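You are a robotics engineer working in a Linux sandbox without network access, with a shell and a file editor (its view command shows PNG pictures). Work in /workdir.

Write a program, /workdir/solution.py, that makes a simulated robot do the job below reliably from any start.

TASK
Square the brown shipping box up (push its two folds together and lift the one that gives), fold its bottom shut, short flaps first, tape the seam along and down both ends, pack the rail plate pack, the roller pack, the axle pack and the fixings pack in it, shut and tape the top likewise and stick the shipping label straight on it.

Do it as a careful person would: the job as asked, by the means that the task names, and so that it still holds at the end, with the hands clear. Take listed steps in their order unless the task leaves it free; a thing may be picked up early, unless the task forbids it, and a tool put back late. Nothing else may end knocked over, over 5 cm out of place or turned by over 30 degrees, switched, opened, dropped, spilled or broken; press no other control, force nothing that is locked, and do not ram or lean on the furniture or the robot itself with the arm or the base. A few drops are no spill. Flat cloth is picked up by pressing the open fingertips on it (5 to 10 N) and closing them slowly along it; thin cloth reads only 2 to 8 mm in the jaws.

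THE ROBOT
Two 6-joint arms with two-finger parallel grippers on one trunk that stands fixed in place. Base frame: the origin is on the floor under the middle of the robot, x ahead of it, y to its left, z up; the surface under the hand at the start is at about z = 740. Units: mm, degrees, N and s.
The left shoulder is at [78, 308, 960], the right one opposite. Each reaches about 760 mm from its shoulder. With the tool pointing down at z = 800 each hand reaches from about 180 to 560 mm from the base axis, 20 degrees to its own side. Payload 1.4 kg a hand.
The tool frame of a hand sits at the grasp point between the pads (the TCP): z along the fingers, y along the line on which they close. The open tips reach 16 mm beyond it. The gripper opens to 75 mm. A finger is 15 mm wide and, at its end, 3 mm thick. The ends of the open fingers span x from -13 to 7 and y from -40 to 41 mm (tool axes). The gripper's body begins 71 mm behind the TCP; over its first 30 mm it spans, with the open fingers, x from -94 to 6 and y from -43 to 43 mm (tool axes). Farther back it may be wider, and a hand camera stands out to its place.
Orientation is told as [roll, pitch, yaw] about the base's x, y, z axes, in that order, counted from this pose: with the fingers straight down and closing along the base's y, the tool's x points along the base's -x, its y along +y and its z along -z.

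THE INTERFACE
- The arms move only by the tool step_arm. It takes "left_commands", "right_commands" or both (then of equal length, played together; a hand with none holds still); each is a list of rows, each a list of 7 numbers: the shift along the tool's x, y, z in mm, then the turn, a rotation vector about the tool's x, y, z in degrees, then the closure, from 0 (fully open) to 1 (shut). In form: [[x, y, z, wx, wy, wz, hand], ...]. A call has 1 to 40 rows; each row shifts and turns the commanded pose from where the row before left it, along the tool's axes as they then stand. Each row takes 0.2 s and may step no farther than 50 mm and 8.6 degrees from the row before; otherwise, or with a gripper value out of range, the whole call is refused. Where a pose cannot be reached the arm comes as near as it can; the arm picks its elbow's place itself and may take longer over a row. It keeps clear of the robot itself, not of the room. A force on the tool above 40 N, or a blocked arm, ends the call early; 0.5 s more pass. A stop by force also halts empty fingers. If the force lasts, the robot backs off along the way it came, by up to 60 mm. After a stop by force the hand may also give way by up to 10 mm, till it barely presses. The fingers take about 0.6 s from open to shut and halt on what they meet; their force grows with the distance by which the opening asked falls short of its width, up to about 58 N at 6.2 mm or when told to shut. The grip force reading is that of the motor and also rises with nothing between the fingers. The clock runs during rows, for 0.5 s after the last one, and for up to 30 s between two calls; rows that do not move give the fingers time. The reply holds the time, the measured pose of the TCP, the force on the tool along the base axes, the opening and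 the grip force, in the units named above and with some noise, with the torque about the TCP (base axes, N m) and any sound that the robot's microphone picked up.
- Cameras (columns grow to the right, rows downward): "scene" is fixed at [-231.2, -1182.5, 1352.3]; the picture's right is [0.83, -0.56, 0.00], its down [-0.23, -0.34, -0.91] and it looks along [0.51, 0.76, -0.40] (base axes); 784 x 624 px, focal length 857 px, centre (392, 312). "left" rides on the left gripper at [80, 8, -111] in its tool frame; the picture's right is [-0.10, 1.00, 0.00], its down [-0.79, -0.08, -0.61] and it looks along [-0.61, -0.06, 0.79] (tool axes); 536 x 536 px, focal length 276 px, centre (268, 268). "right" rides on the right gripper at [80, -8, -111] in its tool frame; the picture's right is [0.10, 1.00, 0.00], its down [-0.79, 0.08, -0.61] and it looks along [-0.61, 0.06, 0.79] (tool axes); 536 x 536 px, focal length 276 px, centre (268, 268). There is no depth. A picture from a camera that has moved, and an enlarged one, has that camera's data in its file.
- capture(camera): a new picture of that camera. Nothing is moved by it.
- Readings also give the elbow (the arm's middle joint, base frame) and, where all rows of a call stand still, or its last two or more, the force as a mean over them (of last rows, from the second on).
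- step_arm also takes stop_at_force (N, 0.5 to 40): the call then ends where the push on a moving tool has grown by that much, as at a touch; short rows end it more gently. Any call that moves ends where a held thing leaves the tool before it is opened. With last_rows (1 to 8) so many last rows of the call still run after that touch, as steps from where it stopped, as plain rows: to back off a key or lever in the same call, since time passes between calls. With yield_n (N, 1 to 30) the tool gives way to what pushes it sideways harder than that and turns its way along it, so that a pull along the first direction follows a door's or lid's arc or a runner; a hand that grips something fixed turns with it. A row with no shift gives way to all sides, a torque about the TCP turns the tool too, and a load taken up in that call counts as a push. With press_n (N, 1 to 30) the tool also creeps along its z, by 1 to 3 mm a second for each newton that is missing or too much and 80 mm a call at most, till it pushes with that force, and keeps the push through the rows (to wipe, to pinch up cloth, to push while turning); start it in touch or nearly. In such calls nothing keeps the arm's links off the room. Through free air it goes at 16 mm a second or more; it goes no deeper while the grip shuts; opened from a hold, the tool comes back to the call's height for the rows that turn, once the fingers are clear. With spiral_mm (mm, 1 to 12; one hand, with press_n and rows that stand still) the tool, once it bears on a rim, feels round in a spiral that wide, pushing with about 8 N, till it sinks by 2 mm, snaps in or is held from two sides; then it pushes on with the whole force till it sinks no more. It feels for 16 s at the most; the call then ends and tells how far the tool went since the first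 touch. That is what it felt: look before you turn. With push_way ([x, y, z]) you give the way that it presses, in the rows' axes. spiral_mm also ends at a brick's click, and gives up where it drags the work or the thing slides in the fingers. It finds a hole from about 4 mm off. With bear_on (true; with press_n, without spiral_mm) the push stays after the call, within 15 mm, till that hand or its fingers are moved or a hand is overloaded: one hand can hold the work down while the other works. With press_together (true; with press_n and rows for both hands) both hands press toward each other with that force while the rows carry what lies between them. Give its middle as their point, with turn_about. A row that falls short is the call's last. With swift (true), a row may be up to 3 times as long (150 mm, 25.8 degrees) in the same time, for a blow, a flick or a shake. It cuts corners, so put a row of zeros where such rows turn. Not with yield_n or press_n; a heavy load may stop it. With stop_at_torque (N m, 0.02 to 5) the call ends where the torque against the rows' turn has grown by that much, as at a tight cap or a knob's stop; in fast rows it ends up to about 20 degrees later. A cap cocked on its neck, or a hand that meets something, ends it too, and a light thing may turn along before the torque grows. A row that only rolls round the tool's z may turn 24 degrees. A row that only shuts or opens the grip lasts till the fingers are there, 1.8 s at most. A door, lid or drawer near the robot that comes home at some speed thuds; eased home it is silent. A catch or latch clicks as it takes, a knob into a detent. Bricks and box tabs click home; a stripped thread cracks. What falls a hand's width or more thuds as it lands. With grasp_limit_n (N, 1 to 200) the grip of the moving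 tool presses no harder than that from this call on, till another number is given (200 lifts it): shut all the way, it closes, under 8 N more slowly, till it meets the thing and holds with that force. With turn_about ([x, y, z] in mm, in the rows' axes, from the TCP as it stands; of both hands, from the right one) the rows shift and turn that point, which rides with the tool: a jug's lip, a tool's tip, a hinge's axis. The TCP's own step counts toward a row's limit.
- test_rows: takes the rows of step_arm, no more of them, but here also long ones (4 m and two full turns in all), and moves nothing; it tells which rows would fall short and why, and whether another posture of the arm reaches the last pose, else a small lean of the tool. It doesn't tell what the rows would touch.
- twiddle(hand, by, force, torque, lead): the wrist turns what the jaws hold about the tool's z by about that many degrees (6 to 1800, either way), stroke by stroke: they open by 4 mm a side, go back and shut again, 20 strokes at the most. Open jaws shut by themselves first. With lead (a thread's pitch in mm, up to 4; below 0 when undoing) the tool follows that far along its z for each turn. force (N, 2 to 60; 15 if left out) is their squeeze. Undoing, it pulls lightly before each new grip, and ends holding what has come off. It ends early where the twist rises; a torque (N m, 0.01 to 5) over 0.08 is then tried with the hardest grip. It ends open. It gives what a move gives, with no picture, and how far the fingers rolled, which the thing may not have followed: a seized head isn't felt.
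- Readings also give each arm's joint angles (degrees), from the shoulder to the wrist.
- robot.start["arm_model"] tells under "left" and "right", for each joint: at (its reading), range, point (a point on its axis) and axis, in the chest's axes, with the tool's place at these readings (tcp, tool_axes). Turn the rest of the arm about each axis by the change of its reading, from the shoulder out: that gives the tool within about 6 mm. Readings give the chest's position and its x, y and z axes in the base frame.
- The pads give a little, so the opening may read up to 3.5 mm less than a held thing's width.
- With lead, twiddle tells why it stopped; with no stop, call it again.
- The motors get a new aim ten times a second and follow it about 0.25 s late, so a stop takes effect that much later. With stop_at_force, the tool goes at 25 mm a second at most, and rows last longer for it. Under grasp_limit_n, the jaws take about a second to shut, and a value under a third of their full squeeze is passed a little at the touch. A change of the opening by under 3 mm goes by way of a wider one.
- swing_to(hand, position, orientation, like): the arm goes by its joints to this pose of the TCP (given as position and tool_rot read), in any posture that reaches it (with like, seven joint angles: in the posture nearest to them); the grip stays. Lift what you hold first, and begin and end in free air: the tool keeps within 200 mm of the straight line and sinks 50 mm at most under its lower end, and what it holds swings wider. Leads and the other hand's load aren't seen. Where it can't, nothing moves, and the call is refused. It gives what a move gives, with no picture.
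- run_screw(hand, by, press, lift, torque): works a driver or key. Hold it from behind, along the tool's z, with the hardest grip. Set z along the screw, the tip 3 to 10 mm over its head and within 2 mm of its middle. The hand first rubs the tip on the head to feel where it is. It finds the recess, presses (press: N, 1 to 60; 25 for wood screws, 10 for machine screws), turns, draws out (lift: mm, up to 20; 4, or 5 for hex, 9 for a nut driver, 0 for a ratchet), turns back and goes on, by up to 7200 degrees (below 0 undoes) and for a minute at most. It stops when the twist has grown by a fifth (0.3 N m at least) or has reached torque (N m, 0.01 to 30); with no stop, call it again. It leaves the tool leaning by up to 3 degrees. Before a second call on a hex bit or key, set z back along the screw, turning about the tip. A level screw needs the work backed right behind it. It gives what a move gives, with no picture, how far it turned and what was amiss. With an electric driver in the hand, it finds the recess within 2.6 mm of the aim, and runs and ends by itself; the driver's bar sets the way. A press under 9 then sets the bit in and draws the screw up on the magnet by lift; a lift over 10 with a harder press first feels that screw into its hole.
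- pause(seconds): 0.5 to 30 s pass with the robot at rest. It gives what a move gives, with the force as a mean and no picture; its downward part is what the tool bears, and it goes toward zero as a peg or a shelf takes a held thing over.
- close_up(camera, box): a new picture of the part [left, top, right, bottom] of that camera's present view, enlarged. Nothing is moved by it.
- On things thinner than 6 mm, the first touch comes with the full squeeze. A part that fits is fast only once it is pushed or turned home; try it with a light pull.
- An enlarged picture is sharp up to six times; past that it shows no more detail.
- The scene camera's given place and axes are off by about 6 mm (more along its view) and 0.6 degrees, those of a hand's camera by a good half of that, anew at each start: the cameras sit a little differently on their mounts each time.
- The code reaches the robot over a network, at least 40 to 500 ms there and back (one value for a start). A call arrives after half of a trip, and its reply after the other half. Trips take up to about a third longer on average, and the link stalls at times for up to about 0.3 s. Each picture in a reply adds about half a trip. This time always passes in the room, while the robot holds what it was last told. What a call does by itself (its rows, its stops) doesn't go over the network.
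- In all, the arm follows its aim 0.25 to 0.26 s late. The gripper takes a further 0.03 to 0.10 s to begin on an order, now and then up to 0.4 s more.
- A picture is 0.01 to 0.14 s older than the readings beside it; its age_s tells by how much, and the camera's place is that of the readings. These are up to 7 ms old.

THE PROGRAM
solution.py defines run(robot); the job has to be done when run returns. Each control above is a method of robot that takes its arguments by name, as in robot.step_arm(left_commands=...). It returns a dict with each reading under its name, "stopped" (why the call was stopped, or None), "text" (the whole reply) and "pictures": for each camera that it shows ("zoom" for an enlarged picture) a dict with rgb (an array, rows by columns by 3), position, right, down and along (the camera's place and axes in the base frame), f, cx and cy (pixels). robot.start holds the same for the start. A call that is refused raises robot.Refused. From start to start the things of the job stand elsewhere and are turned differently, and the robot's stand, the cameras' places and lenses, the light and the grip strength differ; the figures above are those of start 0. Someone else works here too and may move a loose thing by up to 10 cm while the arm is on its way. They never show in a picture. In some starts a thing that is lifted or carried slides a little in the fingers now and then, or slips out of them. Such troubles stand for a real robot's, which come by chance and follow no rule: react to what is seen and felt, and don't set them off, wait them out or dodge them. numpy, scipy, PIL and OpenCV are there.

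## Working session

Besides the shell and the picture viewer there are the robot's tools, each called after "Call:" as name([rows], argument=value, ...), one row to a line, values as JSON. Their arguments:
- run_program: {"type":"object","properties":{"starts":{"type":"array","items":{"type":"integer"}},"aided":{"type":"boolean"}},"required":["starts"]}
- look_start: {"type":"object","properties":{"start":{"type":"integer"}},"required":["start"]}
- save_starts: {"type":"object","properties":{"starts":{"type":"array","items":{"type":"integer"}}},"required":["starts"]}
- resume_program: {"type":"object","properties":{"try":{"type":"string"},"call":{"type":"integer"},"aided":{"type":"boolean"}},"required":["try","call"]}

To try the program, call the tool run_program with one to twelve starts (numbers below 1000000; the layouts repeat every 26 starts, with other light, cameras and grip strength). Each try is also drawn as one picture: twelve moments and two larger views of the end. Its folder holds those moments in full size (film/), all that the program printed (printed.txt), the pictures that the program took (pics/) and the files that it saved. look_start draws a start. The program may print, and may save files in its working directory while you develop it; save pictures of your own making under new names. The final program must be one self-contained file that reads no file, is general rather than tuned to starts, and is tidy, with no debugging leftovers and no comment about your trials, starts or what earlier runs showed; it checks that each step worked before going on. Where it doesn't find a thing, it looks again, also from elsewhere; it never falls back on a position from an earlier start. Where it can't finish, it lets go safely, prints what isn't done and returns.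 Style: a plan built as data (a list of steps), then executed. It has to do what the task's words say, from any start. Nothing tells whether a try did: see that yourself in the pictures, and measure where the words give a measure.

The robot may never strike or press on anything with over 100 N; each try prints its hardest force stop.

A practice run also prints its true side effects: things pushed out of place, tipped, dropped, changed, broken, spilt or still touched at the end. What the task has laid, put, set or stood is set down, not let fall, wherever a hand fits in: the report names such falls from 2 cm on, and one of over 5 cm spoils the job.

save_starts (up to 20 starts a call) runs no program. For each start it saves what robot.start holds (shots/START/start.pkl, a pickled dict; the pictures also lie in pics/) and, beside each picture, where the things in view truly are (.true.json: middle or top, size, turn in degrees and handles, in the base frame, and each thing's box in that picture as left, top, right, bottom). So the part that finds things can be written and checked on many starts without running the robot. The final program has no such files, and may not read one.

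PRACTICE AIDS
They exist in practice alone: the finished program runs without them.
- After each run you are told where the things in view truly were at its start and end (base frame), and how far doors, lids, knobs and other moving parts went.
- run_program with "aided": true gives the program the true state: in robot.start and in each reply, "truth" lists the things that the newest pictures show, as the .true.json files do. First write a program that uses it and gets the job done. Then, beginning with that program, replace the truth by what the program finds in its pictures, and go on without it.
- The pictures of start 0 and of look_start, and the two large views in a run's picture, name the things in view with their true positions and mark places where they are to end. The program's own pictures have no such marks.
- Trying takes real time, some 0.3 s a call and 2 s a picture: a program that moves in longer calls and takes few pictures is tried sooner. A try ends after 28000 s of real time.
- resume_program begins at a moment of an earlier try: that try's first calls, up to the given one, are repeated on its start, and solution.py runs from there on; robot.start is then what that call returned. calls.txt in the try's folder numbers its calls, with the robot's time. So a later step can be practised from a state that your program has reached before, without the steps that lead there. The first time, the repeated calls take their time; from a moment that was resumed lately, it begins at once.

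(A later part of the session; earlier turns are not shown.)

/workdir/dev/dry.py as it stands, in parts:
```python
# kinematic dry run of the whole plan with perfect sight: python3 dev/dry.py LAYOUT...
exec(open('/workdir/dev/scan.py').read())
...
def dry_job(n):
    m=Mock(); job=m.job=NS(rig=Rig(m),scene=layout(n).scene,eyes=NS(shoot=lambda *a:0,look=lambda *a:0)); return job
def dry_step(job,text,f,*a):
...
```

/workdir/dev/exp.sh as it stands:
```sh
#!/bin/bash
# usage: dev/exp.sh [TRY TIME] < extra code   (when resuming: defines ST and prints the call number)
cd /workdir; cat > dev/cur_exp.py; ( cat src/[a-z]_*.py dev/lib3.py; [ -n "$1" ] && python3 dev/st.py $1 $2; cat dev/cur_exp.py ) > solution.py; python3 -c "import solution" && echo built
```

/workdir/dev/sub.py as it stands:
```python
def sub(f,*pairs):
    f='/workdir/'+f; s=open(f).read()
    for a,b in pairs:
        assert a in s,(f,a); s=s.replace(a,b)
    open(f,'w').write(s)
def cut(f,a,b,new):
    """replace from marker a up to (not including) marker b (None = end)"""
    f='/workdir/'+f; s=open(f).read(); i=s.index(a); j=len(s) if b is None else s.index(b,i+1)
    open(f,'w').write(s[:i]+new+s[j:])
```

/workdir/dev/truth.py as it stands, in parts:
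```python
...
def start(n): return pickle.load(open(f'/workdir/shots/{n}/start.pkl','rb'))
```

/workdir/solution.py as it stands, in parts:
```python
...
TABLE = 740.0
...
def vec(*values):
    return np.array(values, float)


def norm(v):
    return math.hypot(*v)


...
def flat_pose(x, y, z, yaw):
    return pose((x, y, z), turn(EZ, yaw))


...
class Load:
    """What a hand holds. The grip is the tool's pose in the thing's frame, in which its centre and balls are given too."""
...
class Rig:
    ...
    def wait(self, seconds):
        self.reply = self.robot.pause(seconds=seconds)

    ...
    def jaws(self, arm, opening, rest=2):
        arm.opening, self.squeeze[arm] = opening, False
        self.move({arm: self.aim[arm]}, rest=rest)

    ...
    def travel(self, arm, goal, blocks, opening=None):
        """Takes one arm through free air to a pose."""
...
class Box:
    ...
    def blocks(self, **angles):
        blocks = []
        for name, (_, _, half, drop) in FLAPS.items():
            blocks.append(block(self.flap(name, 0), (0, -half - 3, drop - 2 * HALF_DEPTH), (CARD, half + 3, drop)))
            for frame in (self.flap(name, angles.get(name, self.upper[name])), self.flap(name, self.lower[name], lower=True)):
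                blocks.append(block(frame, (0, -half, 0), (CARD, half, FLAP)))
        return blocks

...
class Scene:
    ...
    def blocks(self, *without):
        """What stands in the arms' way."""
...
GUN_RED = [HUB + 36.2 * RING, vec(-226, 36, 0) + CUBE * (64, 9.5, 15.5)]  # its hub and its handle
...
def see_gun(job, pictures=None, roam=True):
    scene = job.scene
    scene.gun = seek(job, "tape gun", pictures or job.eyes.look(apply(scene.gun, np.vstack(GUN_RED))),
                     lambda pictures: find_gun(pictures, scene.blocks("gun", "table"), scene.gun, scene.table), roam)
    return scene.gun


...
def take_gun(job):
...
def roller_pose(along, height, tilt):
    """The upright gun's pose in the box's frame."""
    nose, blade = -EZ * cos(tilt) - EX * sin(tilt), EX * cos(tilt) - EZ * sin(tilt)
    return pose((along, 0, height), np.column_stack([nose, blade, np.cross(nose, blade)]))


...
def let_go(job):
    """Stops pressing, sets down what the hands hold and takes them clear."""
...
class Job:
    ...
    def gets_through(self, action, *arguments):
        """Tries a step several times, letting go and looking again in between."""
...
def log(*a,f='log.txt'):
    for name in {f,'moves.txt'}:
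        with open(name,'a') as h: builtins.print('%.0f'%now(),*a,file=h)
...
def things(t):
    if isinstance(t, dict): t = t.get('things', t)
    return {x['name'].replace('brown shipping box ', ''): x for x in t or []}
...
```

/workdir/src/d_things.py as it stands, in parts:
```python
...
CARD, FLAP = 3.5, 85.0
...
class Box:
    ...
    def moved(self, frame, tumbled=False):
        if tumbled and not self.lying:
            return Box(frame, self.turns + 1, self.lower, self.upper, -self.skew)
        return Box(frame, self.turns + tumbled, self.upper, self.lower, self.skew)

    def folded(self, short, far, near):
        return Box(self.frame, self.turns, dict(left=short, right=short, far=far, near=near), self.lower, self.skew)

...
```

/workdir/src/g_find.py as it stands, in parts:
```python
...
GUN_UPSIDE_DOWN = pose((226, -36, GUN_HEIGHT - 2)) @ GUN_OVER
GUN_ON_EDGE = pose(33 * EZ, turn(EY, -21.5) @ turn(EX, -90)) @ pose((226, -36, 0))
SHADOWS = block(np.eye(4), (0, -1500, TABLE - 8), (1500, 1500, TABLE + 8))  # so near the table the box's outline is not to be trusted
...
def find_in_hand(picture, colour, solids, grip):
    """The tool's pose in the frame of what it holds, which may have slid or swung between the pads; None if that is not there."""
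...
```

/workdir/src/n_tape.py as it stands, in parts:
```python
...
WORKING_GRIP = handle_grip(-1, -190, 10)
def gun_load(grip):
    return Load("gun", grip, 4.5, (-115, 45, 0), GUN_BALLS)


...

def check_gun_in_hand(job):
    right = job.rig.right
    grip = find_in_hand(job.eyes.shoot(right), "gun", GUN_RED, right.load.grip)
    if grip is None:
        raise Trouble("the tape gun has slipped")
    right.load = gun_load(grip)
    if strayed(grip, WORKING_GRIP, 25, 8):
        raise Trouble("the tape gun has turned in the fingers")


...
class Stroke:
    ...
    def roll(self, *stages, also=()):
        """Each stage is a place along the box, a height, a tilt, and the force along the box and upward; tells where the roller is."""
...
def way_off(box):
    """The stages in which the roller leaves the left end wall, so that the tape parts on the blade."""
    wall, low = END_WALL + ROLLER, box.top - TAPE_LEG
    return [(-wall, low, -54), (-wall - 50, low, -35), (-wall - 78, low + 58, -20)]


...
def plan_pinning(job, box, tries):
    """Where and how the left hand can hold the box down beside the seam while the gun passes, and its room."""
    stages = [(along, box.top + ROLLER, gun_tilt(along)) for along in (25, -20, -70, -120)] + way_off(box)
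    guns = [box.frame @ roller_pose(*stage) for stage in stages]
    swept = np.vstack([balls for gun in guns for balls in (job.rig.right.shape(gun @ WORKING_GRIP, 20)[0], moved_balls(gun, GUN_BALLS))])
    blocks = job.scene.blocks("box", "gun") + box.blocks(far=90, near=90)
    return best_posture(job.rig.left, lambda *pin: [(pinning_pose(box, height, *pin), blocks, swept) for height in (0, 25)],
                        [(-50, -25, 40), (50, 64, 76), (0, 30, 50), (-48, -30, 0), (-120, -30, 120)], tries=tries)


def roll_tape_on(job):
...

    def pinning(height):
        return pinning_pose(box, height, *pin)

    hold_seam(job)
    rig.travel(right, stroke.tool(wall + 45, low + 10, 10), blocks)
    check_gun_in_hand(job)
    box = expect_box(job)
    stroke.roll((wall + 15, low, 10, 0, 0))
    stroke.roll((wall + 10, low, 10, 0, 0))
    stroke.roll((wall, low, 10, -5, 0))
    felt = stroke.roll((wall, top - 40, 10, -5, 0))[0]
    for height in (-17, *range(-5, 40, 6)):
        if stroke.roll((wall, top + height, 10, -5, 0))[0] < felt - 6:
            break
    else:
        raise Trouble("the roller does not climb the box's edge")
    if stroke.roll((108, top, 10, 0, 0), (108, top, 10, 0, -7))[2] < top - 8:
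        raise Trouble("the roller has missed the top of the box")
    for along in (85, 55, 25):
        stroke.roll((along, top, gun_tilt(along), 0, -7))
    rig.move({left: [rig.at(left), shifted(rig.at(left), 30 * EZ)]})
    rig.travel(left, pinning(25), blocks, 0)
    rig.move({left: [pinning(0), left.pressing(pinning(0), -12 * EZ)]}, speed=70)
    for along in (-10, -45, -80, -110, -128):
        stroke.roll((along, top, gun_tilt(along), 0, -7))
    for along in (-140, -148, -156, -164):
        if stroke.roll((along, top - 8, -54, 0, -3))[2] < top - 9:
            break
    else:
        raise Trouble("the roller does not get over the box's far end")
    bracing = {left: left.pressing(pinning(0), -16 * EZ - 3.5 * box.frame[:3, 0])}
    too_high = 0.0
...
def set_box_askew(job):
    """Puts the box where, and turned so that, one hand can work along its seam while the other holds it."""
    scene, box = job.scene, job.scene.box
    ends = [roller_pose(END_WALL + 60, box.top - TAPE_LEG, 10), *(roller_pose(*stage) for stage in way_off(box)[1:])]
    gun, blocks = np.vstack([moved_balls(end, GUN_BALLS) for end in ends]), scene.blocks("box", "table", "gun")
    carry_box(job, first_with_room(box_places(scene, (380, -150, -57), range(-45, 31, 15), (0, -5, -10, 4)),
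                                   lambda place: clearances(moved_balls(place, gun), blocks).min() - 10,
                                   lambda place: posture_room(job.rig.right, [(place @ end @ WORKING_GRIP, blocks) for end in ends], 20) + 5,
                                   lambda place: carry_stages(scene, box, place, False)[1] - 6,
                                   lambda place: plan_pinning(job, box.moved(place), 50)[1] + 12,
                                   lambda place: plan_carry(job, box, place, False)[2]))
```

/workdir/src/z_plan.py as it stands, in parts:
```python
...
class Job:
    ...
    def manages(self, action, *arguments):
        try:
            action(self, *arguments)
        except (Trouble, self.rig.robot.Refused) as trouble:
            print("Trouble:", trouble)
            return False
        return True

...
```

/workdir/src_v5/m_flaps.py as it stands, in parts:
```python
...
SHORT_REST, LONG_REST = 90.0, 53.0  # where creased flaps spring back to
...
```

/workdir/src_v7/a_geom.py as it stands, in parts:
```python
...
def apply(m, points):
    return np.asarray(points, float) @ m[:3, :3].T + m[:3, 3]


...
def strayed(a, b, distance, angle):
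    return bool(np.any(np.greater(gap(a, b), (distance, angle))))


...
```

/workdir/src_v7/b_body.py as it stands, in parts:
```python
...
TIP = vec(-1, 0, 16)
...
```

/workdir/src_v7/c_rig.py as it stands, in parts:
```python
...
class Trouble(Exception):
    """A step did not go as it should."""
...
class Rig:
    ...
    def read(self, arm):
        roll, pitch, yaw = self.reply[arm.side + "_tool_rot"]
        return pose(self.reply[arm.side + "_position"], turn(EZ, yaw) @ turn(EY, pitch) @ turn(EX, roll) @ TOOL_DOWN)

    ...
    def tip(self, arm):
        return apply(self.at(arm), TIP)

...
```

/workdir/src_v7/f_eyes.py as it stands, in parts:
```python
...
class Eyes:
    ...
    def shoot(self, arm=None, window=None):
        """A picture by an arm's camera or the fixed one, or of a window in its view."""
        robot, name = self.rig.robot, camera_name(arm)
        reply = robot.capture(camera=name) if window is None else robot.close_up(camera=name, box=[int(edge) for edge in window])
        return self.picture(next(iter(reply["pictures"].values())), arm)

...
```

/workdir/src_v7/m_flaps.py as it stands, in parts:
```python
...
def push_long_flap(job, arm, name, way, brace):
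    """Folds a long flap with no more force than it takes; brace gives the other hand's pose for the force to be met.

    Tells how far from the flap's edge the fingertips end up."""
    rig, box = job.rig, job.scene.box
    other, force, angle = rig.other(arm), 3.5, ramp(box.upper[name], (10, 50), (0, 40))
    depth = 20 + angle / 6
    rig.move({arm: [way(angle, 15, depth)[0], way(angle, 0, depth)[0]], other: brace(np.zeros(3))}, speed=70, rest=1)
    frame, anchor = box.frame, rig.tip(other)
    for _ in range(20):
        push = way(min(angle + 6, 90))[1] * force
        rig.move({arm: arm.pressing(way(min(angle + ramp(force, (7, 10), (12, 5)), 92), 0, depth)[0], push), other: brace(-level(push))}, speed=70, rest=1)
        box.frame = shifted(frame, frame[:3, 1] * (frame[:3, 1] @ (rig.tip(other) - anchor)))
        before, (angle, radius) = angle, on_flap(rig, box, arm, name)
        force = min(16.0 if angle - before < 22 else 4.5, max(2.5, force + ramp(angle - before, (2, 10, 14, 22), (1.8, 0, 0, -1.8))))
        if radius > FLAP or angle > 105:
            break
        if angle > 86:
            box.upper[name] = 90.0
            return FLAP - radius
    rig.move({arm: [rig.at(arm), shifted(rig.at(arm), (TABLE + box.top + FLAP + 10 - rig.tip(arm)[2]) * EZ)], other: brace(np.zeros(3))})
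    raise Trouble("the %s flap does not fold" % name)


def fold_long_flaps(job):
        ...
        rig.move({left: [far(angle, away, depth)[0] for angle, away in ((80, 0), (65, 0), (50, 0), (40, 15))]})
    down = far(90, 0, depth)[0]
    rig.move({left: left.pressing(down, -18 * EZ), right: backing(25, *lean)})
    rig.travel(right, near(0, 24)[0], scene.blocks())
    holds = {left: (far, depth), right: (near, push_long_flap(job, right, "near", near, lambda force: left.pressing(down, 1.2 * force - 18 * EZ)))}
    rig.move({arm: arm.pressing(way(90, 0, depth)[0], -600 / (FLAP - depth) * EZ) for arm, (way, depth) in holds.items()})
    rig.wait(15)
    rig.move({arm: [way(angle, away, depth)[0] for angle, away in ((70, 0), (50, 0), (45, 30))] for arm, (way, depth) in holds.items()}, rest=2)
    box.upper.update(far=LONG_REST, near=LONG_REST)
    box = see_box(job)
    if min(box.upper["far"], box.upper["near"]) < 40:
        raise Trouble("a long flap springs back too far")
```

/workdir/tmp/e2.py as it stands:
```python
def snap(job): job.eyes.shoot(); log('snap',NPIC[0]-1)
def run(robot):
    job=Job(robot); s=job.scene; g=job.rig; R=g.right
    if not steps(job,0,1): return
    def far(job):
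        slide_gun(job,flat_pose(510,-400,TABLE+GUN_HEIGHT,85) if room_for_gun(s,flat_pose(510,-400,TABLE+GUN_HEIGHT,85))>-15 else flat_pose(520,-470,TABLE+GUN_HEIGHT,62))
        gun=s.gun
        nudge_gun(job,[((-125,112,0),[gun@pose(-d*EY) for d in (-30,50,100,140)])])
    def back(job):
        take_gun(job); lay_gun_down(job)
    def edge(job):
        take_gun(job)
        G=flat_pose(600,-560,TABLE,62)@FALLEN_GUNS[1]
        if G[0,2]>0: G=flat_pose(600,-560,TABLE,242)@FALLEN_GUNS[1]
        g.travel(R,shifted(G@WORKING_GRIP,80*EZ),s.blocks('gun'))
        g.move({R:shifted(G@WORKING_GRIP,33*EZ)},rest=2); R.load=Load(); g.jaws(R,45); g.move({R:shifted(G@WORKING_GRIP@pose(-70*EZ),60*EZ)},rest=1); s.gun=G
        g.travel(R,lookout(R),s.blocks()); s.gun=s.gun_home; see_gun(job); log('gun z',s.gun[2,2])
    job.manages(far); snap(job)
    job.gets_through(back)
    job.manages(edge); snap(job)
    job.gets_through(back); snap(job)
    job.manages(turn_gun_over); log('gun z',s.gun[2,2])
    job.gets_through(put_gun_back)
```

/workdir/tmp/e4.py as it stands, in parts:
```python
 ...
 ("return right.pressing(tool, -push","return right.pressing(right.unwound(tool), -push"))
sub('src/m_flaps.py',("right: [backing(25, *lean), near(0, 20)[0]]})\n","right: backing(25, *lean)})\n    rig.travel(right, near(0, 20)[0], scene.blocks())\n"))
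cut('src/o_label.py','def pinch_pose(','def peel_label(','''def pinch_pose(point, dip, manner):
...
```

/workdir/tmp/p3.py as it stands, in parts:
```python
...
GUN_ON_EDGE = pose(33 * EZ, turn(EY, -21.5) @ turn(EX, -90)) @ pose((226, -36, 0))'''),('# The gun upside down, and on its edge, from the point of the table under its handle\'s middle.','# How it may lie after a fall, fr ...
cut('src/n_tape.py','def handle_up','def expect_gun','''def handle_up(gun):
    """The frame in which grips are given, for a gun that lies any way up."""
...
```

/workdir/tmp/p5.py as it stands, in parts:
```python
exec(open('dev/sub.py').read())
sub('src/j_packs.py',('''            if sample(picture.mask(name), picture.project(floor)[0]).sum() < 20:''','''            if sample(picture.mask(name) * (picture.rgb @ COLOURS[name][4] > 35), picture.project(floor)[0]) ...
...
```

```bash
cd /workdir && cat > tmp/p6.py <<'EOF'
exec(open('dev/sub.py').read())
sub('src/m_flaps.py',('''    frame, anchor = box.frame, rig.tip(other)
''','''    frame, anchor = box.frame, apply(brace(np.zeros(3)), TIP) if name == "far" else rig.tip(other)
'''),
('''        if radius > FLAP or angle > 105:
            break
''','''        depth = max(12.0, depth - max(0.0, 56 - radius) / 2)
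        if not 36 < radius < FLAP or angle > 105:
            break
'''),
('''    box.upper.update(far=LONG_REST, near=LONG_REST)
''','''    box.upper.update(far=LONG_REST, near=LONG_REST)
    scene.doubts = [box.folded(SHORT_REST, LONG_REST, 0)]
'''))
sub('src/n_tape.py',('for along in (25, -20, -70, -120)] + way_off(box)','for along in (25, -20, -70, -115, -145)] + way_off(box)'),
('box.moved(place), 50)[1] + 12,','box.moved(place), 50)[1] + 4,'),
('''def check_gun_in_hand(job):
    right = job.rig.right
    grip = find_in_hand(job.eyes.shoot(right), "gun", GUN_RED, right.load.grip)
    if grip is None:
        raise Trouble("the tape gun has slipped")
    right.load = gun_load(grip)
    if strayed(grip, WORKING_GRIP, 25, 8):
''','''def check_gun_in_hand(job, slide=25, swing=8):
    right = job.rig.right
    grip = find_in_hand(job.eyes.shoot(right), "gun", GUN_RED, right.load.grip)
    if grip is None:
        raise Trouble("the tape gun has slipped")
    right.load = gun_load(grip)
    if strayed(grip, WORKING_GRIP, slide, swing):
'''))
EOF
python3 tmp/p6.py; grep -h "in_hand  gun" runs/06[0-3]*/log.txt | awk '{print $4,$5}' | tr '\n' ';'; grep -n "!!\|in_hand  gun" runs/063_start72/log.txt | head -8 | cut -c1-200; python3 dev/strokes.py 063_start72 -10 _ | cut -c1-400
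```

```text
-5,0,-1 0,0,0;-4,0,-1 0,0,0;-1,0,0 0,-1,0;-4,0,-1 0,0,0;-2,0,-1 0,0,0;-4,0,-1 0,1,0;-3,0,-1 0,2,1;-4,0,-1 0,2,1;0,0,0 0,-1,0;-5,0,-1 0,1,0;0,0,-1 0,0,0;-5,0,-2 0,34,0;-4,0,-1 0,-2,0;1,0,0 0,1,0;-6,0,-2 0,-1,0;-3,0,-1 0,2,0;-3,0,-1 0,0,0;-3,0,-1 0,2,0;-2,0,-1 0,0,0;1,0,0 0,1,0;-2,0,-1 0,3,0;-1,0,0 0,0,0;-4,-1,-1 0,0,1;-3,-1,-1 0,0,1;-1,0,-1 0,1,0;-1,0,0 0,1,0;-3,0,-1 0,2,0;-4,0,-1 0,0,0;-3,0,-1 0,0,0;-1,0,-1 0,1,0;-4,0,-1 0,0,0;-3,0,-1 0,1,0;-2,0,-1 0,-1,0;-1,0,-1 0,1,0;-3,0,-1 0,0,0;-2,0,-1 0,2,0;-4,0,-1 0,1,0;-4,0,-1 0,0,0;1,0,0 0,2,0;-4,0,-1 0,1,0;-3,0,-1 0,0,0;-2,0,-1 0,0,0;0,0,-1 0,0,0;1,0,0 0,-1,0;-4,0,-1 0,-1,0;0,0,0 0,0,0;-2,0,-1 0,2,0;-3,0,-1 0,3,0;-1,0,0 0,0,0;-1,0,0 0,2,0;20:178 !! Trouble: the axle pack has turned in the fingers @clear_work_place>set_pack_aside>check_pack_in_hand
58:516   in_hand  gun 0,0,-1 0,0,0
60:559 !! Trouble: the roller does not get over the box's far end @tape_seam>roll_tape_on
85:670 !! sound travel heard: thud
86:670 !! Trouble: stopped in row 15 (right hand): the held thing left the tool; the commanded pose is now the measured one @tape_seam>roll_tape_on>travel>move
97:720 !! Trouble: the tape gun is not to be seen @see_gun>seek
116:778 !! Trouble: the tape gun is not to be seen @tape_seam>take_gun>grip_handle>see_gun>seek
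127:830 !! Trouble: the tape gun is not to be seen @see_gun>seek
t72 519 42,11,225 6,9,223 -37,5,221*S -73,-1,220* -97,-7,215* -110,-8,211 -123,-1,212* -131,-1,212 -140,-1,212* -147,-1,212
```

```bash
cd /workdir && cat > tmp/p7.py <<'EOF'
exec(open('dev/sub.py').read())
sub('src/n_tape.py',('''    stroke.roll((wall + 15, low, 10, 0, 0))
''','''    stroke.roll((wall + 15, low, 10, 0, 0))
    check_gun_in_hand(job)
'''),
('''    felt = stroke.roll(''','''    job.manages(check_gun_in_hand)
    felt = stroke.roll('''),
('''    for along in (-10, -45, -80, -110, -128):''','''    job.manages(check_gun_in_hand)
    for along in (-10, -45, -80, -110, -128):'''),
('def check_gun_in_hand(job, slide=25, swing=8):','def check_gun_in_hand(job):'),('strayed(grip, WORKING_GRIP, slide, swing)','strayed(grip, WORKING_GRIP, 25, 8)'))
sub('dev/dry.py',('eyes=NS(shoot=lambda *a:0,look=lambda *a:0))','eyes=NS(shoot=lambda *a:0,look=lambda *a:0),manages=lambda *a:True)'))
EOF
python3 tmp/p7.py; (python3 dev/dry.py 15 17 11 > tmp/o1.txt 2>&1 &  python3 dev/dry.py 6 14 13 > tmp/o2.txt 2>&1; wait); cat tmp/o1.txt tmp/o2.txt | cut -c1-220; cat src/o_label.py; sed -n 17,120p src/k_square.py
```

```text
15 sim 816 cpu 50 (515, -169, -96) (523, -87, -96) (453, -20, -92) (453, -165, -57) (423, 0, -92) (453, -150, -57)
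17 sim 813 cpu 50 (506, -209, -83) (496, -128, -83) (449, -20, -92) (449, -165, -57) (419, 0, -92) (449, -150, -57)
11 sim 855 cpu 60 (513, -206, -93) (513, -199, -93) (453, -20, -92) (453, -165, -57) (453, 40, -92) (453, -150, -57) (438, -240, -62)
6 sim 836 cpu 56 (492, -304, -90) (492, -252, -90) (397, -20, -92) (397, -165, -57) (397, 0, -92) (397, -150, -57)
14 sim 795 cpu 51 (489, -244, -89) (489, -177, -89) (389, -20, -92) (389, -150, -57) (389, 0, -92) (389, -150, -57)
13 sim 775 cpu 47 (456, -179, -105) (473, -115, -105) (397, -20, -92) (397, -165, -57) (397, 0, -92) (397, -150, -57)
# ---------------------------------------------------------------- the label

LABEL_PLACE, PINCH = vec(0, -44), 16.0  # its middle on the box's top, and how far the fingertips reach onto it
LABEL_SHAPE = CUBE[::2] * (*LABEL / 2, 0)


def pinch_pose(point, dip, manner):
    """The fingers, one above the other, point along x and dip by an angle; the manner tells which is on top and how they are swung aside."""
    side, swing = manner
    return tip_at(point, turn(EY, dip) @ turn(EZ, swing) @ tool_axes(EX, side * EZ))


def peeling_pose(scene, back, up, manner):
    return scene.feeder @ pinch_pose((PINCH - LABEL[0] / 2 - back, 0, LABEL_HEIGHT + up), 22, manner)


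def laying_pose(box, angle, up, manner):
    """The label's free end lies where it is to stick, and the pinched end is raised by an angle."""
    free = LABEL[0] - PINCH
    return box.frame @ pinch_pose((*LABEL_PLACE + (LABEL[0] / 2 - 5 - free * cos(angle), 0), box.top + free * sin(angle) + up), 37, manner)


def plan_pinch(job, box):
    """The room that the left hand has to bring the label onto the box, and the best manner of pinching it."""
    blocks = job.scene.blocks("box", "label") + box.blocks()

    def room(manner):
        stages = [peeling_pose(job.scene, *stage, manner) for stage in ((45, 8), (0, 0), (-20, 90))]
        stages += [laying_pose(box, *stage, manner) for stage in ((7, 0), (45, 50))]
        return min(20 + manner[0], posture_room(job.rig.left, [(tool, blocks) for tool in stages], 30)) - abs(manner[1]) / 5

    return max((room(manner), manner) for manner in itertools.product((1, -1), range(-30, 31, 10)))


def peel_label(job, manner):
    rig, scene, left = job.rig, job.scene, job.rig.left
    last = scene.feeder
    rig.travel(left, peeling_pose(scene, 45, 8, manner), scene.blocks(), 30)
    scene.feeder = seek(job, "label", job.eyes.look(apply(last, LABEL_SHAPE + LABEL_HEIGHT * EZ)), lambda pictures: find_feeder(pictures, last, scene.table), roam=False)
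    if strayed(last, scene.feeder, 15, 6):
        raise Trouble("the label is no longer where it was")
    trim = rig.settle(left, peeling_pose(scene, 35, 2, manner))
    rig.move({left: trim @ peeling_pose(scene, 0, 0, manner)}, speed=50, rest=1)
    rig.grip(left, 200)
    rig.move({left: [trim @ peeling_pose(scene, *stage, manner) for stage in ((-3, 15), (-10, 35), (-20, 65), (-20, 100))]}, speed=30, rest=1)
    left.load = Load("label", pinch_pose(PINCH * EX, 0, manner), balls=[(x, y, -x / 4, 14) for x in (30, 55, 80, 105) for y in (-26, 0, 26)])


def label_in_fingers(job):
    """The frame of the label's free end, with x along it."""
    left, third = job.rig.left, LABEL[0] / 3
    pinched = job.rig.at(left) @ inverse(left.load.grip)

    def joints(numbers):
        frames = [pinched @ flat_pose(*numbers[:4])]
        for bend in (*numbers[4:], 0):
            frames.append(frames[-1] @ pose(third * EX, turn(EY, bend)))
        return frames

    def shape(numbers):
        return [apply(frame, (LABEL_SHAPE + LABEL[0] / 2 * EX) * (1 / 3, 1, 1)) for frame in joints(numbers)[:3]]

    guess = (0, 0, 0, 0, 12, 4)
    numbers, borne, _ = fit(job.eyes.look(np.vstack(shape(guess)), cameras=(None, job.rig.right)), "white", shape, guess, (4, 4, 2, 3, 8, 4), (12, 7, 4, 3))
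    if borne < 0.4:
        raise Trouble("the label is not in the fingers")
    return joints(numbers)[-1]


def stick_label(job):
    """The left hand peels the label off and lays it down from its free end; the right one pins that end, then dabs it all on."""
    rig, scene = job.rig, job.scene
    left, right = rig.arms
    if plan_pinch(job, scene.box)[0] < 4:
        carry_box(job, first_with_room(box_places(scene, (380, -200, -62), range(-80, 1, 20), (0, -10, -20)),
                                       lambda place: plan_pinch(job, scene.box.moved(place))[0],
                                       lambda place: plan_carry(job, scene.box, place, False)[2]))
    manner = plan_pinch(job, scene.box)[1]

    def dabbing(along, up, *lean):
        return scene.box.frame @ touching(vec(*LABEL_PLACE + (along, 0), scene.box.top + up), EZ, pointing(*lean))

    def dab(along):
        rig.move({right: [dabbing(along, 20, *lean), dabbing(along, 0, *lean), right.pressing(dabbing(along, 0, *lean), -7 * EZ)]}, speed=60, rest=2)

    laying = left.shape(laying_pose(scene.box, 7, 0, manner))[0]
    lean = choose(right, lambda *lean: [(dabbing(42, 0, *lean), scene.blocks(), laying), (dabbing(-40, 0, *lean), scene.blocks())],
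                  [(-40, -20, -5), (-10, 10, 30), (-90, -60, 0)])
    rig.travel(right, lookout(right), scene.blocks(), 0)
    peel_label(job, manner)
    rig.travel(left, laying_pose(scene.box, 45, 50, manner), scene.blocks("label"))
    rig.travel(right, dabbing(95, 80, *lean), scene.blocks("label"))
    box = see_box(job)
    end = inverse(box.frame) @ laying_pose(box, 45, 50, manner) @ inverse(rig.aim[left]) @ label_in_fingers(job)
    trim = box.frame @ flat_pose(end[0, 3], LABEL_PLACE[1], 0, 0) @ inverse(box.frame @ flat_pose(*end[:2, 3], 0, heading(end[:3, 1]) - 90))
    rig.move({left: [trim @ laying_pose(box, *stage, manner) for stage in ((45, 30), (45, 0), (35, 0), (25, 0), (15, 0), (7, 0))]}, speed=35, rest=1)
    dab(42)
    left.load = Load()
    rig.jaws(left, 10)
    rig.move({left: [shifted(rig.aim[left], box.frame[:3, :3] @ way) for way in ((-24, 0, 0), (-59, 0, 18))]}, speed=30)
    rig.travel(left, lookout(left, 1), scene.blocks("label"))
    for last, along in ((42, 0), (0, -40)):
        rig.move({right: [dabbing(last, 0, *lean), dabbing(last, 20, *lean)]})
        dab(along)
    rig.move({right: [dabbing(-40, 0, *lean), dabbing(-40, 60, *lean)]}, rest=1)


def check_label(job):
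    box = see_box(job)
    wanted = box.frame @ pose((*LABEL_PLACE, box.top))
    found = seek(job, "label", job.eyes.look(apply(wanted, LABEL_SHAPE)), lambda pictures: fit_on_table(pictures, "white", [LABEL_SHAPE], [wanted], (), (30, 14, 6, 3)))
    if strayed(wanted, found, 30, 8):
        raise Trouble("the label is not straight")



def backing_pose(flat, angle, away, up, lean_y, roll):
    """The left fingertips stand on the table behind the left fold, and lean back as the wall rises."""
    axes = pointing(ramp(angle, (25, 70), (30, 45)), lean_y, roll)
    return flat @ touching(vec(FLAT_ENDS[0] - 5 - away, 0, up), EZ, axes)


def lifting_pose(flat, angle, hook, away, up, lean_x, lean_y, late_x, late_y):
    """The right fingers carry the fold on their flat side (hook 0), roll round (1) and take it in their hollow (2).

    Also tells with which of their points they touch it."""
    rolled, depth = min(hook, 1), ramp(angle, (20, 60), (CARD, 24))
    axes = pointing(lean_x + rolled * (late_x - lean_x), lean_y + rolled * (late_y - lean_y), 90 * rolled)
    beside = vec(-1 - 28 * sin(90 * rolled), (2 + 0.3 * depth) * cos(90 * rolled), TIP[2] - depth)
    contact = beside + (hook - rolled) * (WEDGE - beside)
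    return flat @ tip_at(rising_fold(angle) + (away, 0, up + (1 - rolled) * 7 * abs(sin(lean_y))), axes, contact), contact


def plan_squaring(job, start):
    """How the hands are to lean, how far from the middle of the folds they take hold,
    and where the box must be shoved so that it clears the other things when it leans over."""
    left, right = job.rig.arms
    blocks, flat, things = job.scene.blocks("box"), job.scene.box.base, job.scene.blocks("box", "table")
    for shove in range(0, 121, 15):
        shoved = flat @ pose(shove * EX)
        if all(clearances(speckle(panel), things).min() > 10 for angle in (UPRIGHT, 115, OVERBENT) for panel in tube(shoved, angle).blocks()[:3]):
            break
    for aside in (0, -16, -32):
        backs, lifts = ([((frame @ pose(aside * EY), angle, *stage, 0), blocks + tube(frame, angle).blocks()) for frame, angle, *stage in stages] for stages in (
            [(flat, UPRIGHT, 0), (flat, start, 15), (shoved, UPRIGHT, 0)],
            [(flat, start, 0, 14), (flat, 55, 0, 0), (flat, UPRIGHT, 0, 0), (flat, UPRIGHT, 2, 0), (shoved, OVERBENT, 2, 0), (shoved, 85, 2, 15)]))
        backing, left_room = best_posture(left, lambda *lean: [(backing_pose(*stage, *lean), near) for stage, near in backs], [(-10, 10, 35), (-8, 0, 8)])
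        lifting, right_room = best_posture(right, lambda *lean: [(right.unwound(lifting_pose(*stage, *lean)[0]), near) for stage, near in lifts],
                                           [(-4, 0, 4), (-10, 12, 35), (-22, 0, 15), (-15, 0, 15)])
        yield min(left_room, right_room), backing, lifting, pose(aside * EY), shove
        if min(left_room, right_room) > 6:
            return


def square_box(job):
    """Pushes the two folds together, lifts the right one, and holds the walls past square until their creases have set."""
    rig, scene = job.rig, job.scene
    left, right = rig.arms
    clear_work_place(job)
    flat, start = scene.box.base, min(88 - scene.box.skew, 85)
    room, back_lean, lift_lean, aside, shove = max(plan_squaring(job, start), key=lambda plan: plan[0])
    if room < -8:
        raise Trouble("there is no room to square the box up")

    def backing(angle, away=0, up=0):
        return backing_pose(flat @ aside, angle, away, up, *back_lean)

    def lifting(angle, hook=0, push=0, down=0, away=0, up=0):
        tool, contact = lifting_pose(flat @ aside, angle, hook, away - ramp(push, (10, 20), (0, 20)), up, *lift_lean)
        return right.pressing(right.unwound(tool), -push * flat[:3, 0] - down * EZ, contact)

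    def squeeze(*stages):
        rig.move({left: [left.pressing(backing(angle), 0.8 * push * flat[:3, 0] - ramp(push, (3, 12), (3, 8)) * EZ)
                         for angle, _, push, _ in stages], right: [lifting(*stage) for stage in stages]}, speed=80, spin=40, rest=1)

    def sweep(angles):
        squeeze(*[(angle, 0, ramp(angle, (8, 15, 30, 50, 70), (20, 16, 10, 6.5, 4.5)), 0) for angle in angles if angle > start])

    def raise_to(angles):
        sweep(angles)
        got, wanted = (norm(apply(inverse(flat), tips)[::2] - (FLAT_ENDS[0], 0)) for tips in (rig.tip(right), apply(lifting(angles[-1]), TIP)))
        if got > wanted + 7:
            sweep(range(angles[-1], 5, -5))
        if not -30 < got - wanted <= 7:
            raise Trouble("the fold has not risen as it should")

    rig.travel(left, backing(start, 15 + start / 3, 50), scene.blocks(), 0)
    rig.travel(right, lifting(start, away=14, up=60), scene.blocks(), 0)
    flat = expect_box(job).base
    scene.doubts = [tube(flat, angle) for angle in (0, 20, 45, 70, 90)]
    rig.move({left: [backing(start, 12, 4), backing(start, 0, 2)], right: [lifting(start, away=14), lifting(start, away=6, up=-1)]}, speed=60)
    if start < 8:
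        squeeze((0, 0, 0, 1), (0, 0, 12, 1.5), (8, 0, 16, 0), (8, 0, 20, 0))
        rig.wait(2)
    if start < 45:
        raise_to(range(10, 51, 5))
    raise_to((*range(55, 95, 5), UPRIGHT))
    squeeze(*[(UPRIGHT, hook, 4, 0) for hook in (0.25, 0.5, 0.75, 1)])
    right.opening = 55
    squeeze((UPRIGHT, 1, 4, 0), (UPRIGHT, 2, 4, 2))
    if shove:
        rig.move({left: left.pressing(backing(UPRIGHT, 2, 10), 4 * flat[:3, 0])})
        flat = flat @ pose(shove * EX)
        rig.move({left: left.pressing(backing(UPRIGHT, 2, 10), 5 * flat[:3, 0]), right: lifting(UPRIGHT, 2, 4, 2)}, speed=60)
    scene.box = tube(flat, 88)
    rig.move({right: [lifting(UPRIGHT + 5, 2, 4.5, 3), lifting(UPRIGHT + 5, 2, 4, 6)]}, rest=1)
    rig.move({left: [backing(UPRIGHT, 2, 5), backing(UPRIGHT, 34, 55)], right: [rig.aim[right], lifting(110, 2, 3.5, 6.5)]})
    rig.travel(left, lookout(left), scene.blocks("box") + tube(flat, 112).blocks())
    rig.move({right: [lifting(angle, 2, ramp(angle, (110, OVERBENT), (3.5, 1.5)), 6.5) for angle in range(110, OVERBENT + 1, 5)]}, speed=60, rest=1)
    rig.wait(20)
    rig.move({right: [lifting(angle, 2) for angle in range(OVERBENT, 84, -5)] + [lifting(80, 2, away=15), lifting(80, 2, away=30, up=50)]}, speed=80, rest=1)
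    if abs(see_box(job).skew) > 8:
        raise Trouble("the box does not stay square")
```

```bash
cd /workdir
python3 - <<'EOF'
s=open('/workdir/tmp/e2.py').read()
s=s.replace("def run(robot):\n","""_run=run
def run(robot):
    c=things(robot.start.get('truth')).get('shipping label',{}).get('centre',(0,0,0))
    if not any(norm(vec(*c[:2])-p)<2 for p in ((496,199),(655,160),(726,42))): return _run(robot)
""")
i=s.index("    def far"); j=s.index("    def back")
s=s[:i]+s[j:]
s=s.replace("    job.manages(far); snap(job)\n    job.gets_through(back)\n","").replace("FALLEN_GUNS[1]","GUN_ON_EDGE").replace("flat_pose(600,-560,TABLE,62)","flat_pose(560,-620,TABLE,55)")
s=s.replace("    job.gets_through(put_gun_back)","""    job.gets_through(put_gun_back)
    def drop(job):
        take_gun(job)
        G=flat_pose(470,-480,TABLE,-100)@roller_pose(0,60,10)
        g.travel(R,G@WORKING_GRIP,s.blocks('gun')); R.load=Load(); g.jaws(R,70); g.wait(1); let_go(job); see_gun(job); log('gun z',s.gun[2,2])
    job.manages(drop); job.gets_through(back)""")
open('/workdir/tmp/e3.py','w').write(s)
EOF
dev/exp.sh < tmp/e3.py && python3 -m py_compile solution.py
```

```text
built
```

Call:
run_program(starts=[59,60,61,62,63,65,66,68,71,74,2,17], aided=true)

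```text
start 59: the program ran to its end; ended at 369 s after 179 calls; force stops 0; side effects: none; picture: runs/066_start59/film.png
truly, at the start (base frame, mm): rail plate pack middle [393.0, 31.0, 754.0], turned 88.0 degrees; brown shipping box inside top [322.0, -236.0, 828.0], turned -69.0 degrees; roller pack middle [429.0, 211.0, 755.0], turned -3.0 degrees; axle pack middle [494.0, -21.0, 751.0], turned 89.0 degrees; fixings pack middle [303.0, 26.0, 757.0], turned 63.0 degrees; shipping label middle [566.0, 98.0, 815.0], turned -91.0 degrees; brown shipping box left bottom flap middle [268.0, -219.0, 749.0], turned to 0.0 degrees (shut 90.0, open 0.0); brown shipping box left wall middle [352.0, -187.0, 749.0], turned to 2.0 degrees (shut 90.0, open 0.0); brown shipping box front bottom flap middle [276.0, -253.0, 742.0], turned to 0.0 degrees (shut 90.0, open 0.0); brown shipping box left top flap middle [436.0, -156.0, 749.0], turned to 0.0 degrees (shut 90.0, open 0.0); brown shipping box front top flap middle [452.0, -187.0, 742.0], turned to 0.0 degrees (shut 90.0, open 0.0); brown shipping box back bottom flap middle [336.0, -412.0, 752.0], turned to 0.0 degrees (shut 90.0, open 0.0); brown shipping box back wall middle [424.0, -379.0, 752.0], turned to 178.0 degrees (shut 90.0, open 0.0); brown shipping box right bottom flap middle [352.0, -444.0, 745.0], turned to -0.0 degrees (shut 90.0, open 0.0); brown shipping box back top flap middle [512.0, -346.0, 752.0], turned to 0.0 degrees (shut 90.0, open 0.0); brown shipping box right wall middle [436.0, -412.0, 745.0], turned to 2.0 degrees (shut 90.0, open 0.0)
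truly, at the end (base frame, mm): brown shipping box middle [366.0, -216.0, 742.0], turned -69.0 degrees; rail plate pack middle [376.0, 352.0, 754.0], turned -171.0 degrees; brown shipping box inside top [324.0, -233.0, 828.0], turned -69.0 degrees; roller pack middle [429.0, 211.0, 755.0], turned -3.0 degrees; axle pack middle [388.0, 280.0, 751.0], turned 176.0 degrees; fixings pack middle [500.0, 352.0, 757.0], turned -174.0 degrees; shipping label middle [566.0, 98.0, 815.0], turned -91.0 degrees; brown shipping box back bottom flap middle [340.0, -409.0, 752.0], turned to 0.1 degrees (shut 90.0, open 0.0); brown shipping box right bottom flap middle [356.0, -440.0, 745.0], turned to -0.0 degrees (shut 90.0, open 0.0); brown shipping box back wall middle [427.0, -375.0, 752.0], turned to 178.0 degrees (shut 90.0, open 0.0); brown shipping box right wall middle [440.0, -408.0, 745.0], turned to 2.0 degrees (shut 90.0, open 0.0); red tape gun middle [414.0, -623.0, 769.0], turned 33.0 degrees; brown shipping box front bottom flap middle [279.0, -250.0, 742.0], turned to 0.0 degrees (shut 90.0, open 0.0); brown shipping box back top flap middle [515.0, -341.0, 752.0], turned to 0.1 degrees (shut 90.0, open 0.0); brown shipping box right top flap middle [524.0, -375.0, 745.0], turned to -0.0 degrees (shut 90.0, open 0.0); brown shipping box left bottom flap middle [269.0, -216.0, 749.0], turned to 0.0 degrees (shut 90.0, open 0.0)
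truly, parts that move: brown shipping box left bottom flap turns from 90 (shut) to 0 (open) degrees: 0 at the start, 0 to 0 on the way, 0 at the end; brown shipping box left wall turns from 90 (shut) to 0 (open) degrees: 2 at the start, 2 to 2 on the way, 2 at the end; brown shipping box front bottom flap turns from 90 (shut) to 0 (open) degrees: 0 at the start, 0 to 0 on the way, 0 at the end; brown shipping box left top flap turns from 90 (shut) to 0 (open) degrees: 0 at the start, 0 to 0 on the way, 0 at the end; brown shipping box front top flap turns from 90 (shut) to 0 (open) degrees: 0 at the start, 0 to 0 on the way, 0 at the end; brown shipping box back bottom flap turns from 90 (shut) to 0 (open) degrees: 0 at the start, 0 to 0.1 on the way, 0.1 at the end; brown shipping box back wall turns from 90 (shut) to 0 (open) degrees: 178 at the start, 178 to 178 on the way, 178 at the end; brown shipping box right bottom flap turns from 90 (shut) to 0 (open) degrees: -0 at the start, -0 to -0 on the way, -0 at the end

start 60: the program ran to its end; ended at 640 s after 265 calls; force stops 0; side effects: none; picture: runs/066_start60/film.png
truly, at the start (base frame, mm): rail plate pack middle [313.0, 127.0, 754.0], turned 159.0 degrees; brown shipping box inside top [360.0, -248.0, 828.0], turned -83.0 degrees; roller pack middle [460.0, 74.0, 755.0], turned -85.0 degrees; axle pack middle [342.0, -18.0, 751.0], turned 143.0 degrees; fixings pack middle [447.0, 243.0, 757.0], turned 100.0 degrees; shipping label middle [559.0, 5.0, 815.0], turned -98.0 degrees; brown shipping box left bottom flap middle [311.0, -218.0, 749.0], turned to 0.0 degrees (shut 90.0, open 0.0); brown shipping box front bottom flap middle [311.0, -254.0, 742.0], turned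 to 0.0 degrees (shut 90.0, open 0.0); brown shipping box left wall middle [400.0, -208.0, 749.0], turned to 2.0 degrees (shut 90.0, open 0.0); brown shipping box left top flap middle [490.0, -198.0, 749.0], turned to 0.0 degrees (shut 90.0, open 0.0); brown shipping box back bottom flap middle [330.0, -422.0, 752.0], turned to 0.0 degrees (shut 90.0, open 0.0); brown shipping box front top flap middle [498.0, -232.0, 742.0], turned to 0.0 degrees (shut 90.0, open 0.0); brown shipping box back wall middle [424.0, -412.0, 752.0], turned to 178.0 degrees (shut 90.0, open 0.0); brown shipping box right bottom flap middle [338.0, -457.0, 745.0], turned to -0.0 degrees (shut 90.0, open 0.0); brown shipping box right wall middle [428.0, -447.0, 745.0], turned to 2.0 degrees (shut 90.0, open 0.0); brown shipping box back top flap middle [517.0, -401.0, 752.0], turned to 0.0 degrees (shut 90.0, open 0.0)
truly, at the end (base frame, mm): brown shipping box middle [411.0, -27.0, 876.0], turned -122.0 degrees; rail plate pack middle [374.0, 349.0, 754.0], turned -171.0 degrees; brown shipping box inside top [337.0, 19.0, 832.0], turned -122.0 degrees; roller pack middle [345.0, 263.0, 755.0], turned -8.0 degrees; axle pack middle [500.0, 350.0, 751.0], turned -174.0 degrees; fixings pack middle [447.0, 243.0, 757.0], turned 100.0 degrees; shipping label middle [559.0, 5.0, 815.0], turned -98.0 degrees; brown shipping box left top flap middle [389.0, 85.0, 966.0], turned to 0.2 degrees (shut 90.0, open 0.0); brown shipping box right top flap middle [261.0, -121.0, 966.0], turned to 0.9 degrees (shut 90.0, open 0.0); brown shipping box back top flap middle [239.0, -9.0, 970.0], turned to 0.5 degrees (shut 90.0, open 0.0); brown shipping box left wall middle [389.0, 86.0, 876.0], turned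 to 63.2 degrees (shut 90.0, open 0.0); brown shipping box front top flap middle [410.0, -27.0, 970.0], turned to 1.0 degrees (shut 90.0, open 0.0); brown shipping box right wall middle [260.0, -121.0, 876.0], turned to 63.2 degrees (shut 90.0, open 0.0); brown shipping box back wall middle [238.0, -9.0, 876.0], turned to 116.8 degrees (shut 90.0, open 0.0); brown shipping box right bottom flap middle [261.0, -121.0, 787.0], turned to 0.0 degrees (shut 90.0, open 0.0); brown shipping box left bottom flap middle [389.0, 86.0, 787.0], turned to -0.0 degrees (shut 90.0, open 0.0)
truly, parts that move: brown shipping box left bottom flap turns from 90 (shut) to 0 (open) degrees: 0 at the start, 0 to 0 on the way, -0 at the end; brown shipping box front bottom flap turns from 90 (shut) to 0 (open) degrees: 0 at the start, -0.2 to 0.3 on the way, -0.2 at the end; brown shipping box left wall turns from 90 (shut) to 0 (open) degrees: 2 at the start, 2 to 135 on the way, 63.2 at the end; brown shipping box left top flap turns from 90 (shut) to 0 (open) degrees: 0 at the start, 0 to 0.2 on the way, 0.2 at the end; brown shipping box back bottom flap turns from 90 (shut) to 0 (open) degrees: 0 at the start, -0.3 to 0 on the way, -0.2 at the end; brown shipping box front top flap turns from 90 (shut) to 0 (open) degrees: 0 at the start, 0 to 1.3 on the way, 1 at the end; brown shipping box back wall turns from 90 (shut) to 0 (open) degrees: 178 at the start, 45 to 178 on the way, 116.8 at the end; brown shipping box right bottom flap turns from 90 (shut) to 0 (open) degrees: -0 at the start, -0 to -0 on the way, 0 at the end

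start 61: the program ran to its end; ended at 1344 s after 609 calls; force stops 0; side effects: none; picture: runs/066_start61/film.png
truly, at the start (base frame, mm): rail plate pack middle [460.0, -20.0, 754.0], turned -4.0 degrees; brown shipping box inside top [393.0, -196.0, 828.0], turned -100.0 degrees; roller pack middle [585.0, 134.0, 755.0], turned -162.0 degrees; axle pack middle [452.0, 89.0, 751.0], turned 93.0 degrees; fixings pack middle [461.0, 212.0, 757.0], turned 152.0 degrees; shipping label middle [619.0, -20.0, 815.0], turned -58.0 degrees; brown shipping box left bottom flap middle [354.0, -154.0, 749.0], turned to 0.0 degrees (shut 90.0, open 0.0); brown shipping box front bottom flap middle [344.0, -188.0, 742.0], turned to 0.0 degrees (shut 90.0, open 0.0); brown shipping box left wall middle [443.0, -169.0, 749.0], turned to 2.0 degrees (shut 90.0, open 0.0); brown shipping box back bottom flap middle [316.0, -355.0, 752.0], turned to 0.0 degrees (shut 90.0, open 0.0); brown shipping box back wall middle [408.0, -371.0, 752.0], turned to 178.0 degrees (shut 90.0, open 0.0); brown shipping box left top flap middle [531.0, -184.0, 749.0], turned to 0.0 degrees (shut 90.0, open 0.0); brown shipping box front top flap middle [529.0, -219.0, 742.0], turned to 0.0 degrees (shut 90.0, open 0.0); brown shipping box right bottom flap middle [314.0, -391.0, 745.0], turned to -0.0 degrees (shut 90.0, open 0.0); brown shipping box right wall middle [402.0, -406.0, 745.0], turned to 2.0 degrees (shut 90.0, open 0.0); brown shipping box back top flap middle [501.0, -387.0, 752.0], turned to 0.0 degrees (shut 90.0, open 0.0)
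truly, at the end (base frame, mm): brown shipping box middle [421.0, -233.0, 792.0], turned -63.0 degrees; shipping label middle [299.0, -293.0, 845.0], turned -152.0 degrees; brown shipping box right top flap middle [380.0, -347.0, 839.0], turned to 89.9 degrees (shut 90.0, open 0.0); brown shipping box back top flap middle [308.0, -299.0, 843.0], turned to 90.1 degrees (shut 90.0, open 0.0); brown shipping box front top flap middle [383.0, -253.0, 843.0], turned to 90.2 degrees (shut 90.0, open 0.0); brown shipping box right wall middle [401.0, -384.0, 792.0], turned to 87.8 degrees (shut 90.0, open 0.0); brown shipping box back wall middle [270.0, -319.0, 792.0], turned to 92.2 degrees (shut 90.0, open 0.0); brown shipping box left top flap middle [311.0, -205.0, 838.0], turned to 91.6 degrees (shut 90.0, open 0.0); brown shipping box left wall middle [289.0, -168.0, 792.0], turned to 87.8 degrees (shut 90.0, open 0.0); red tape gun middle [514.0, -579.0, 769.0], turned -8.0 degrees
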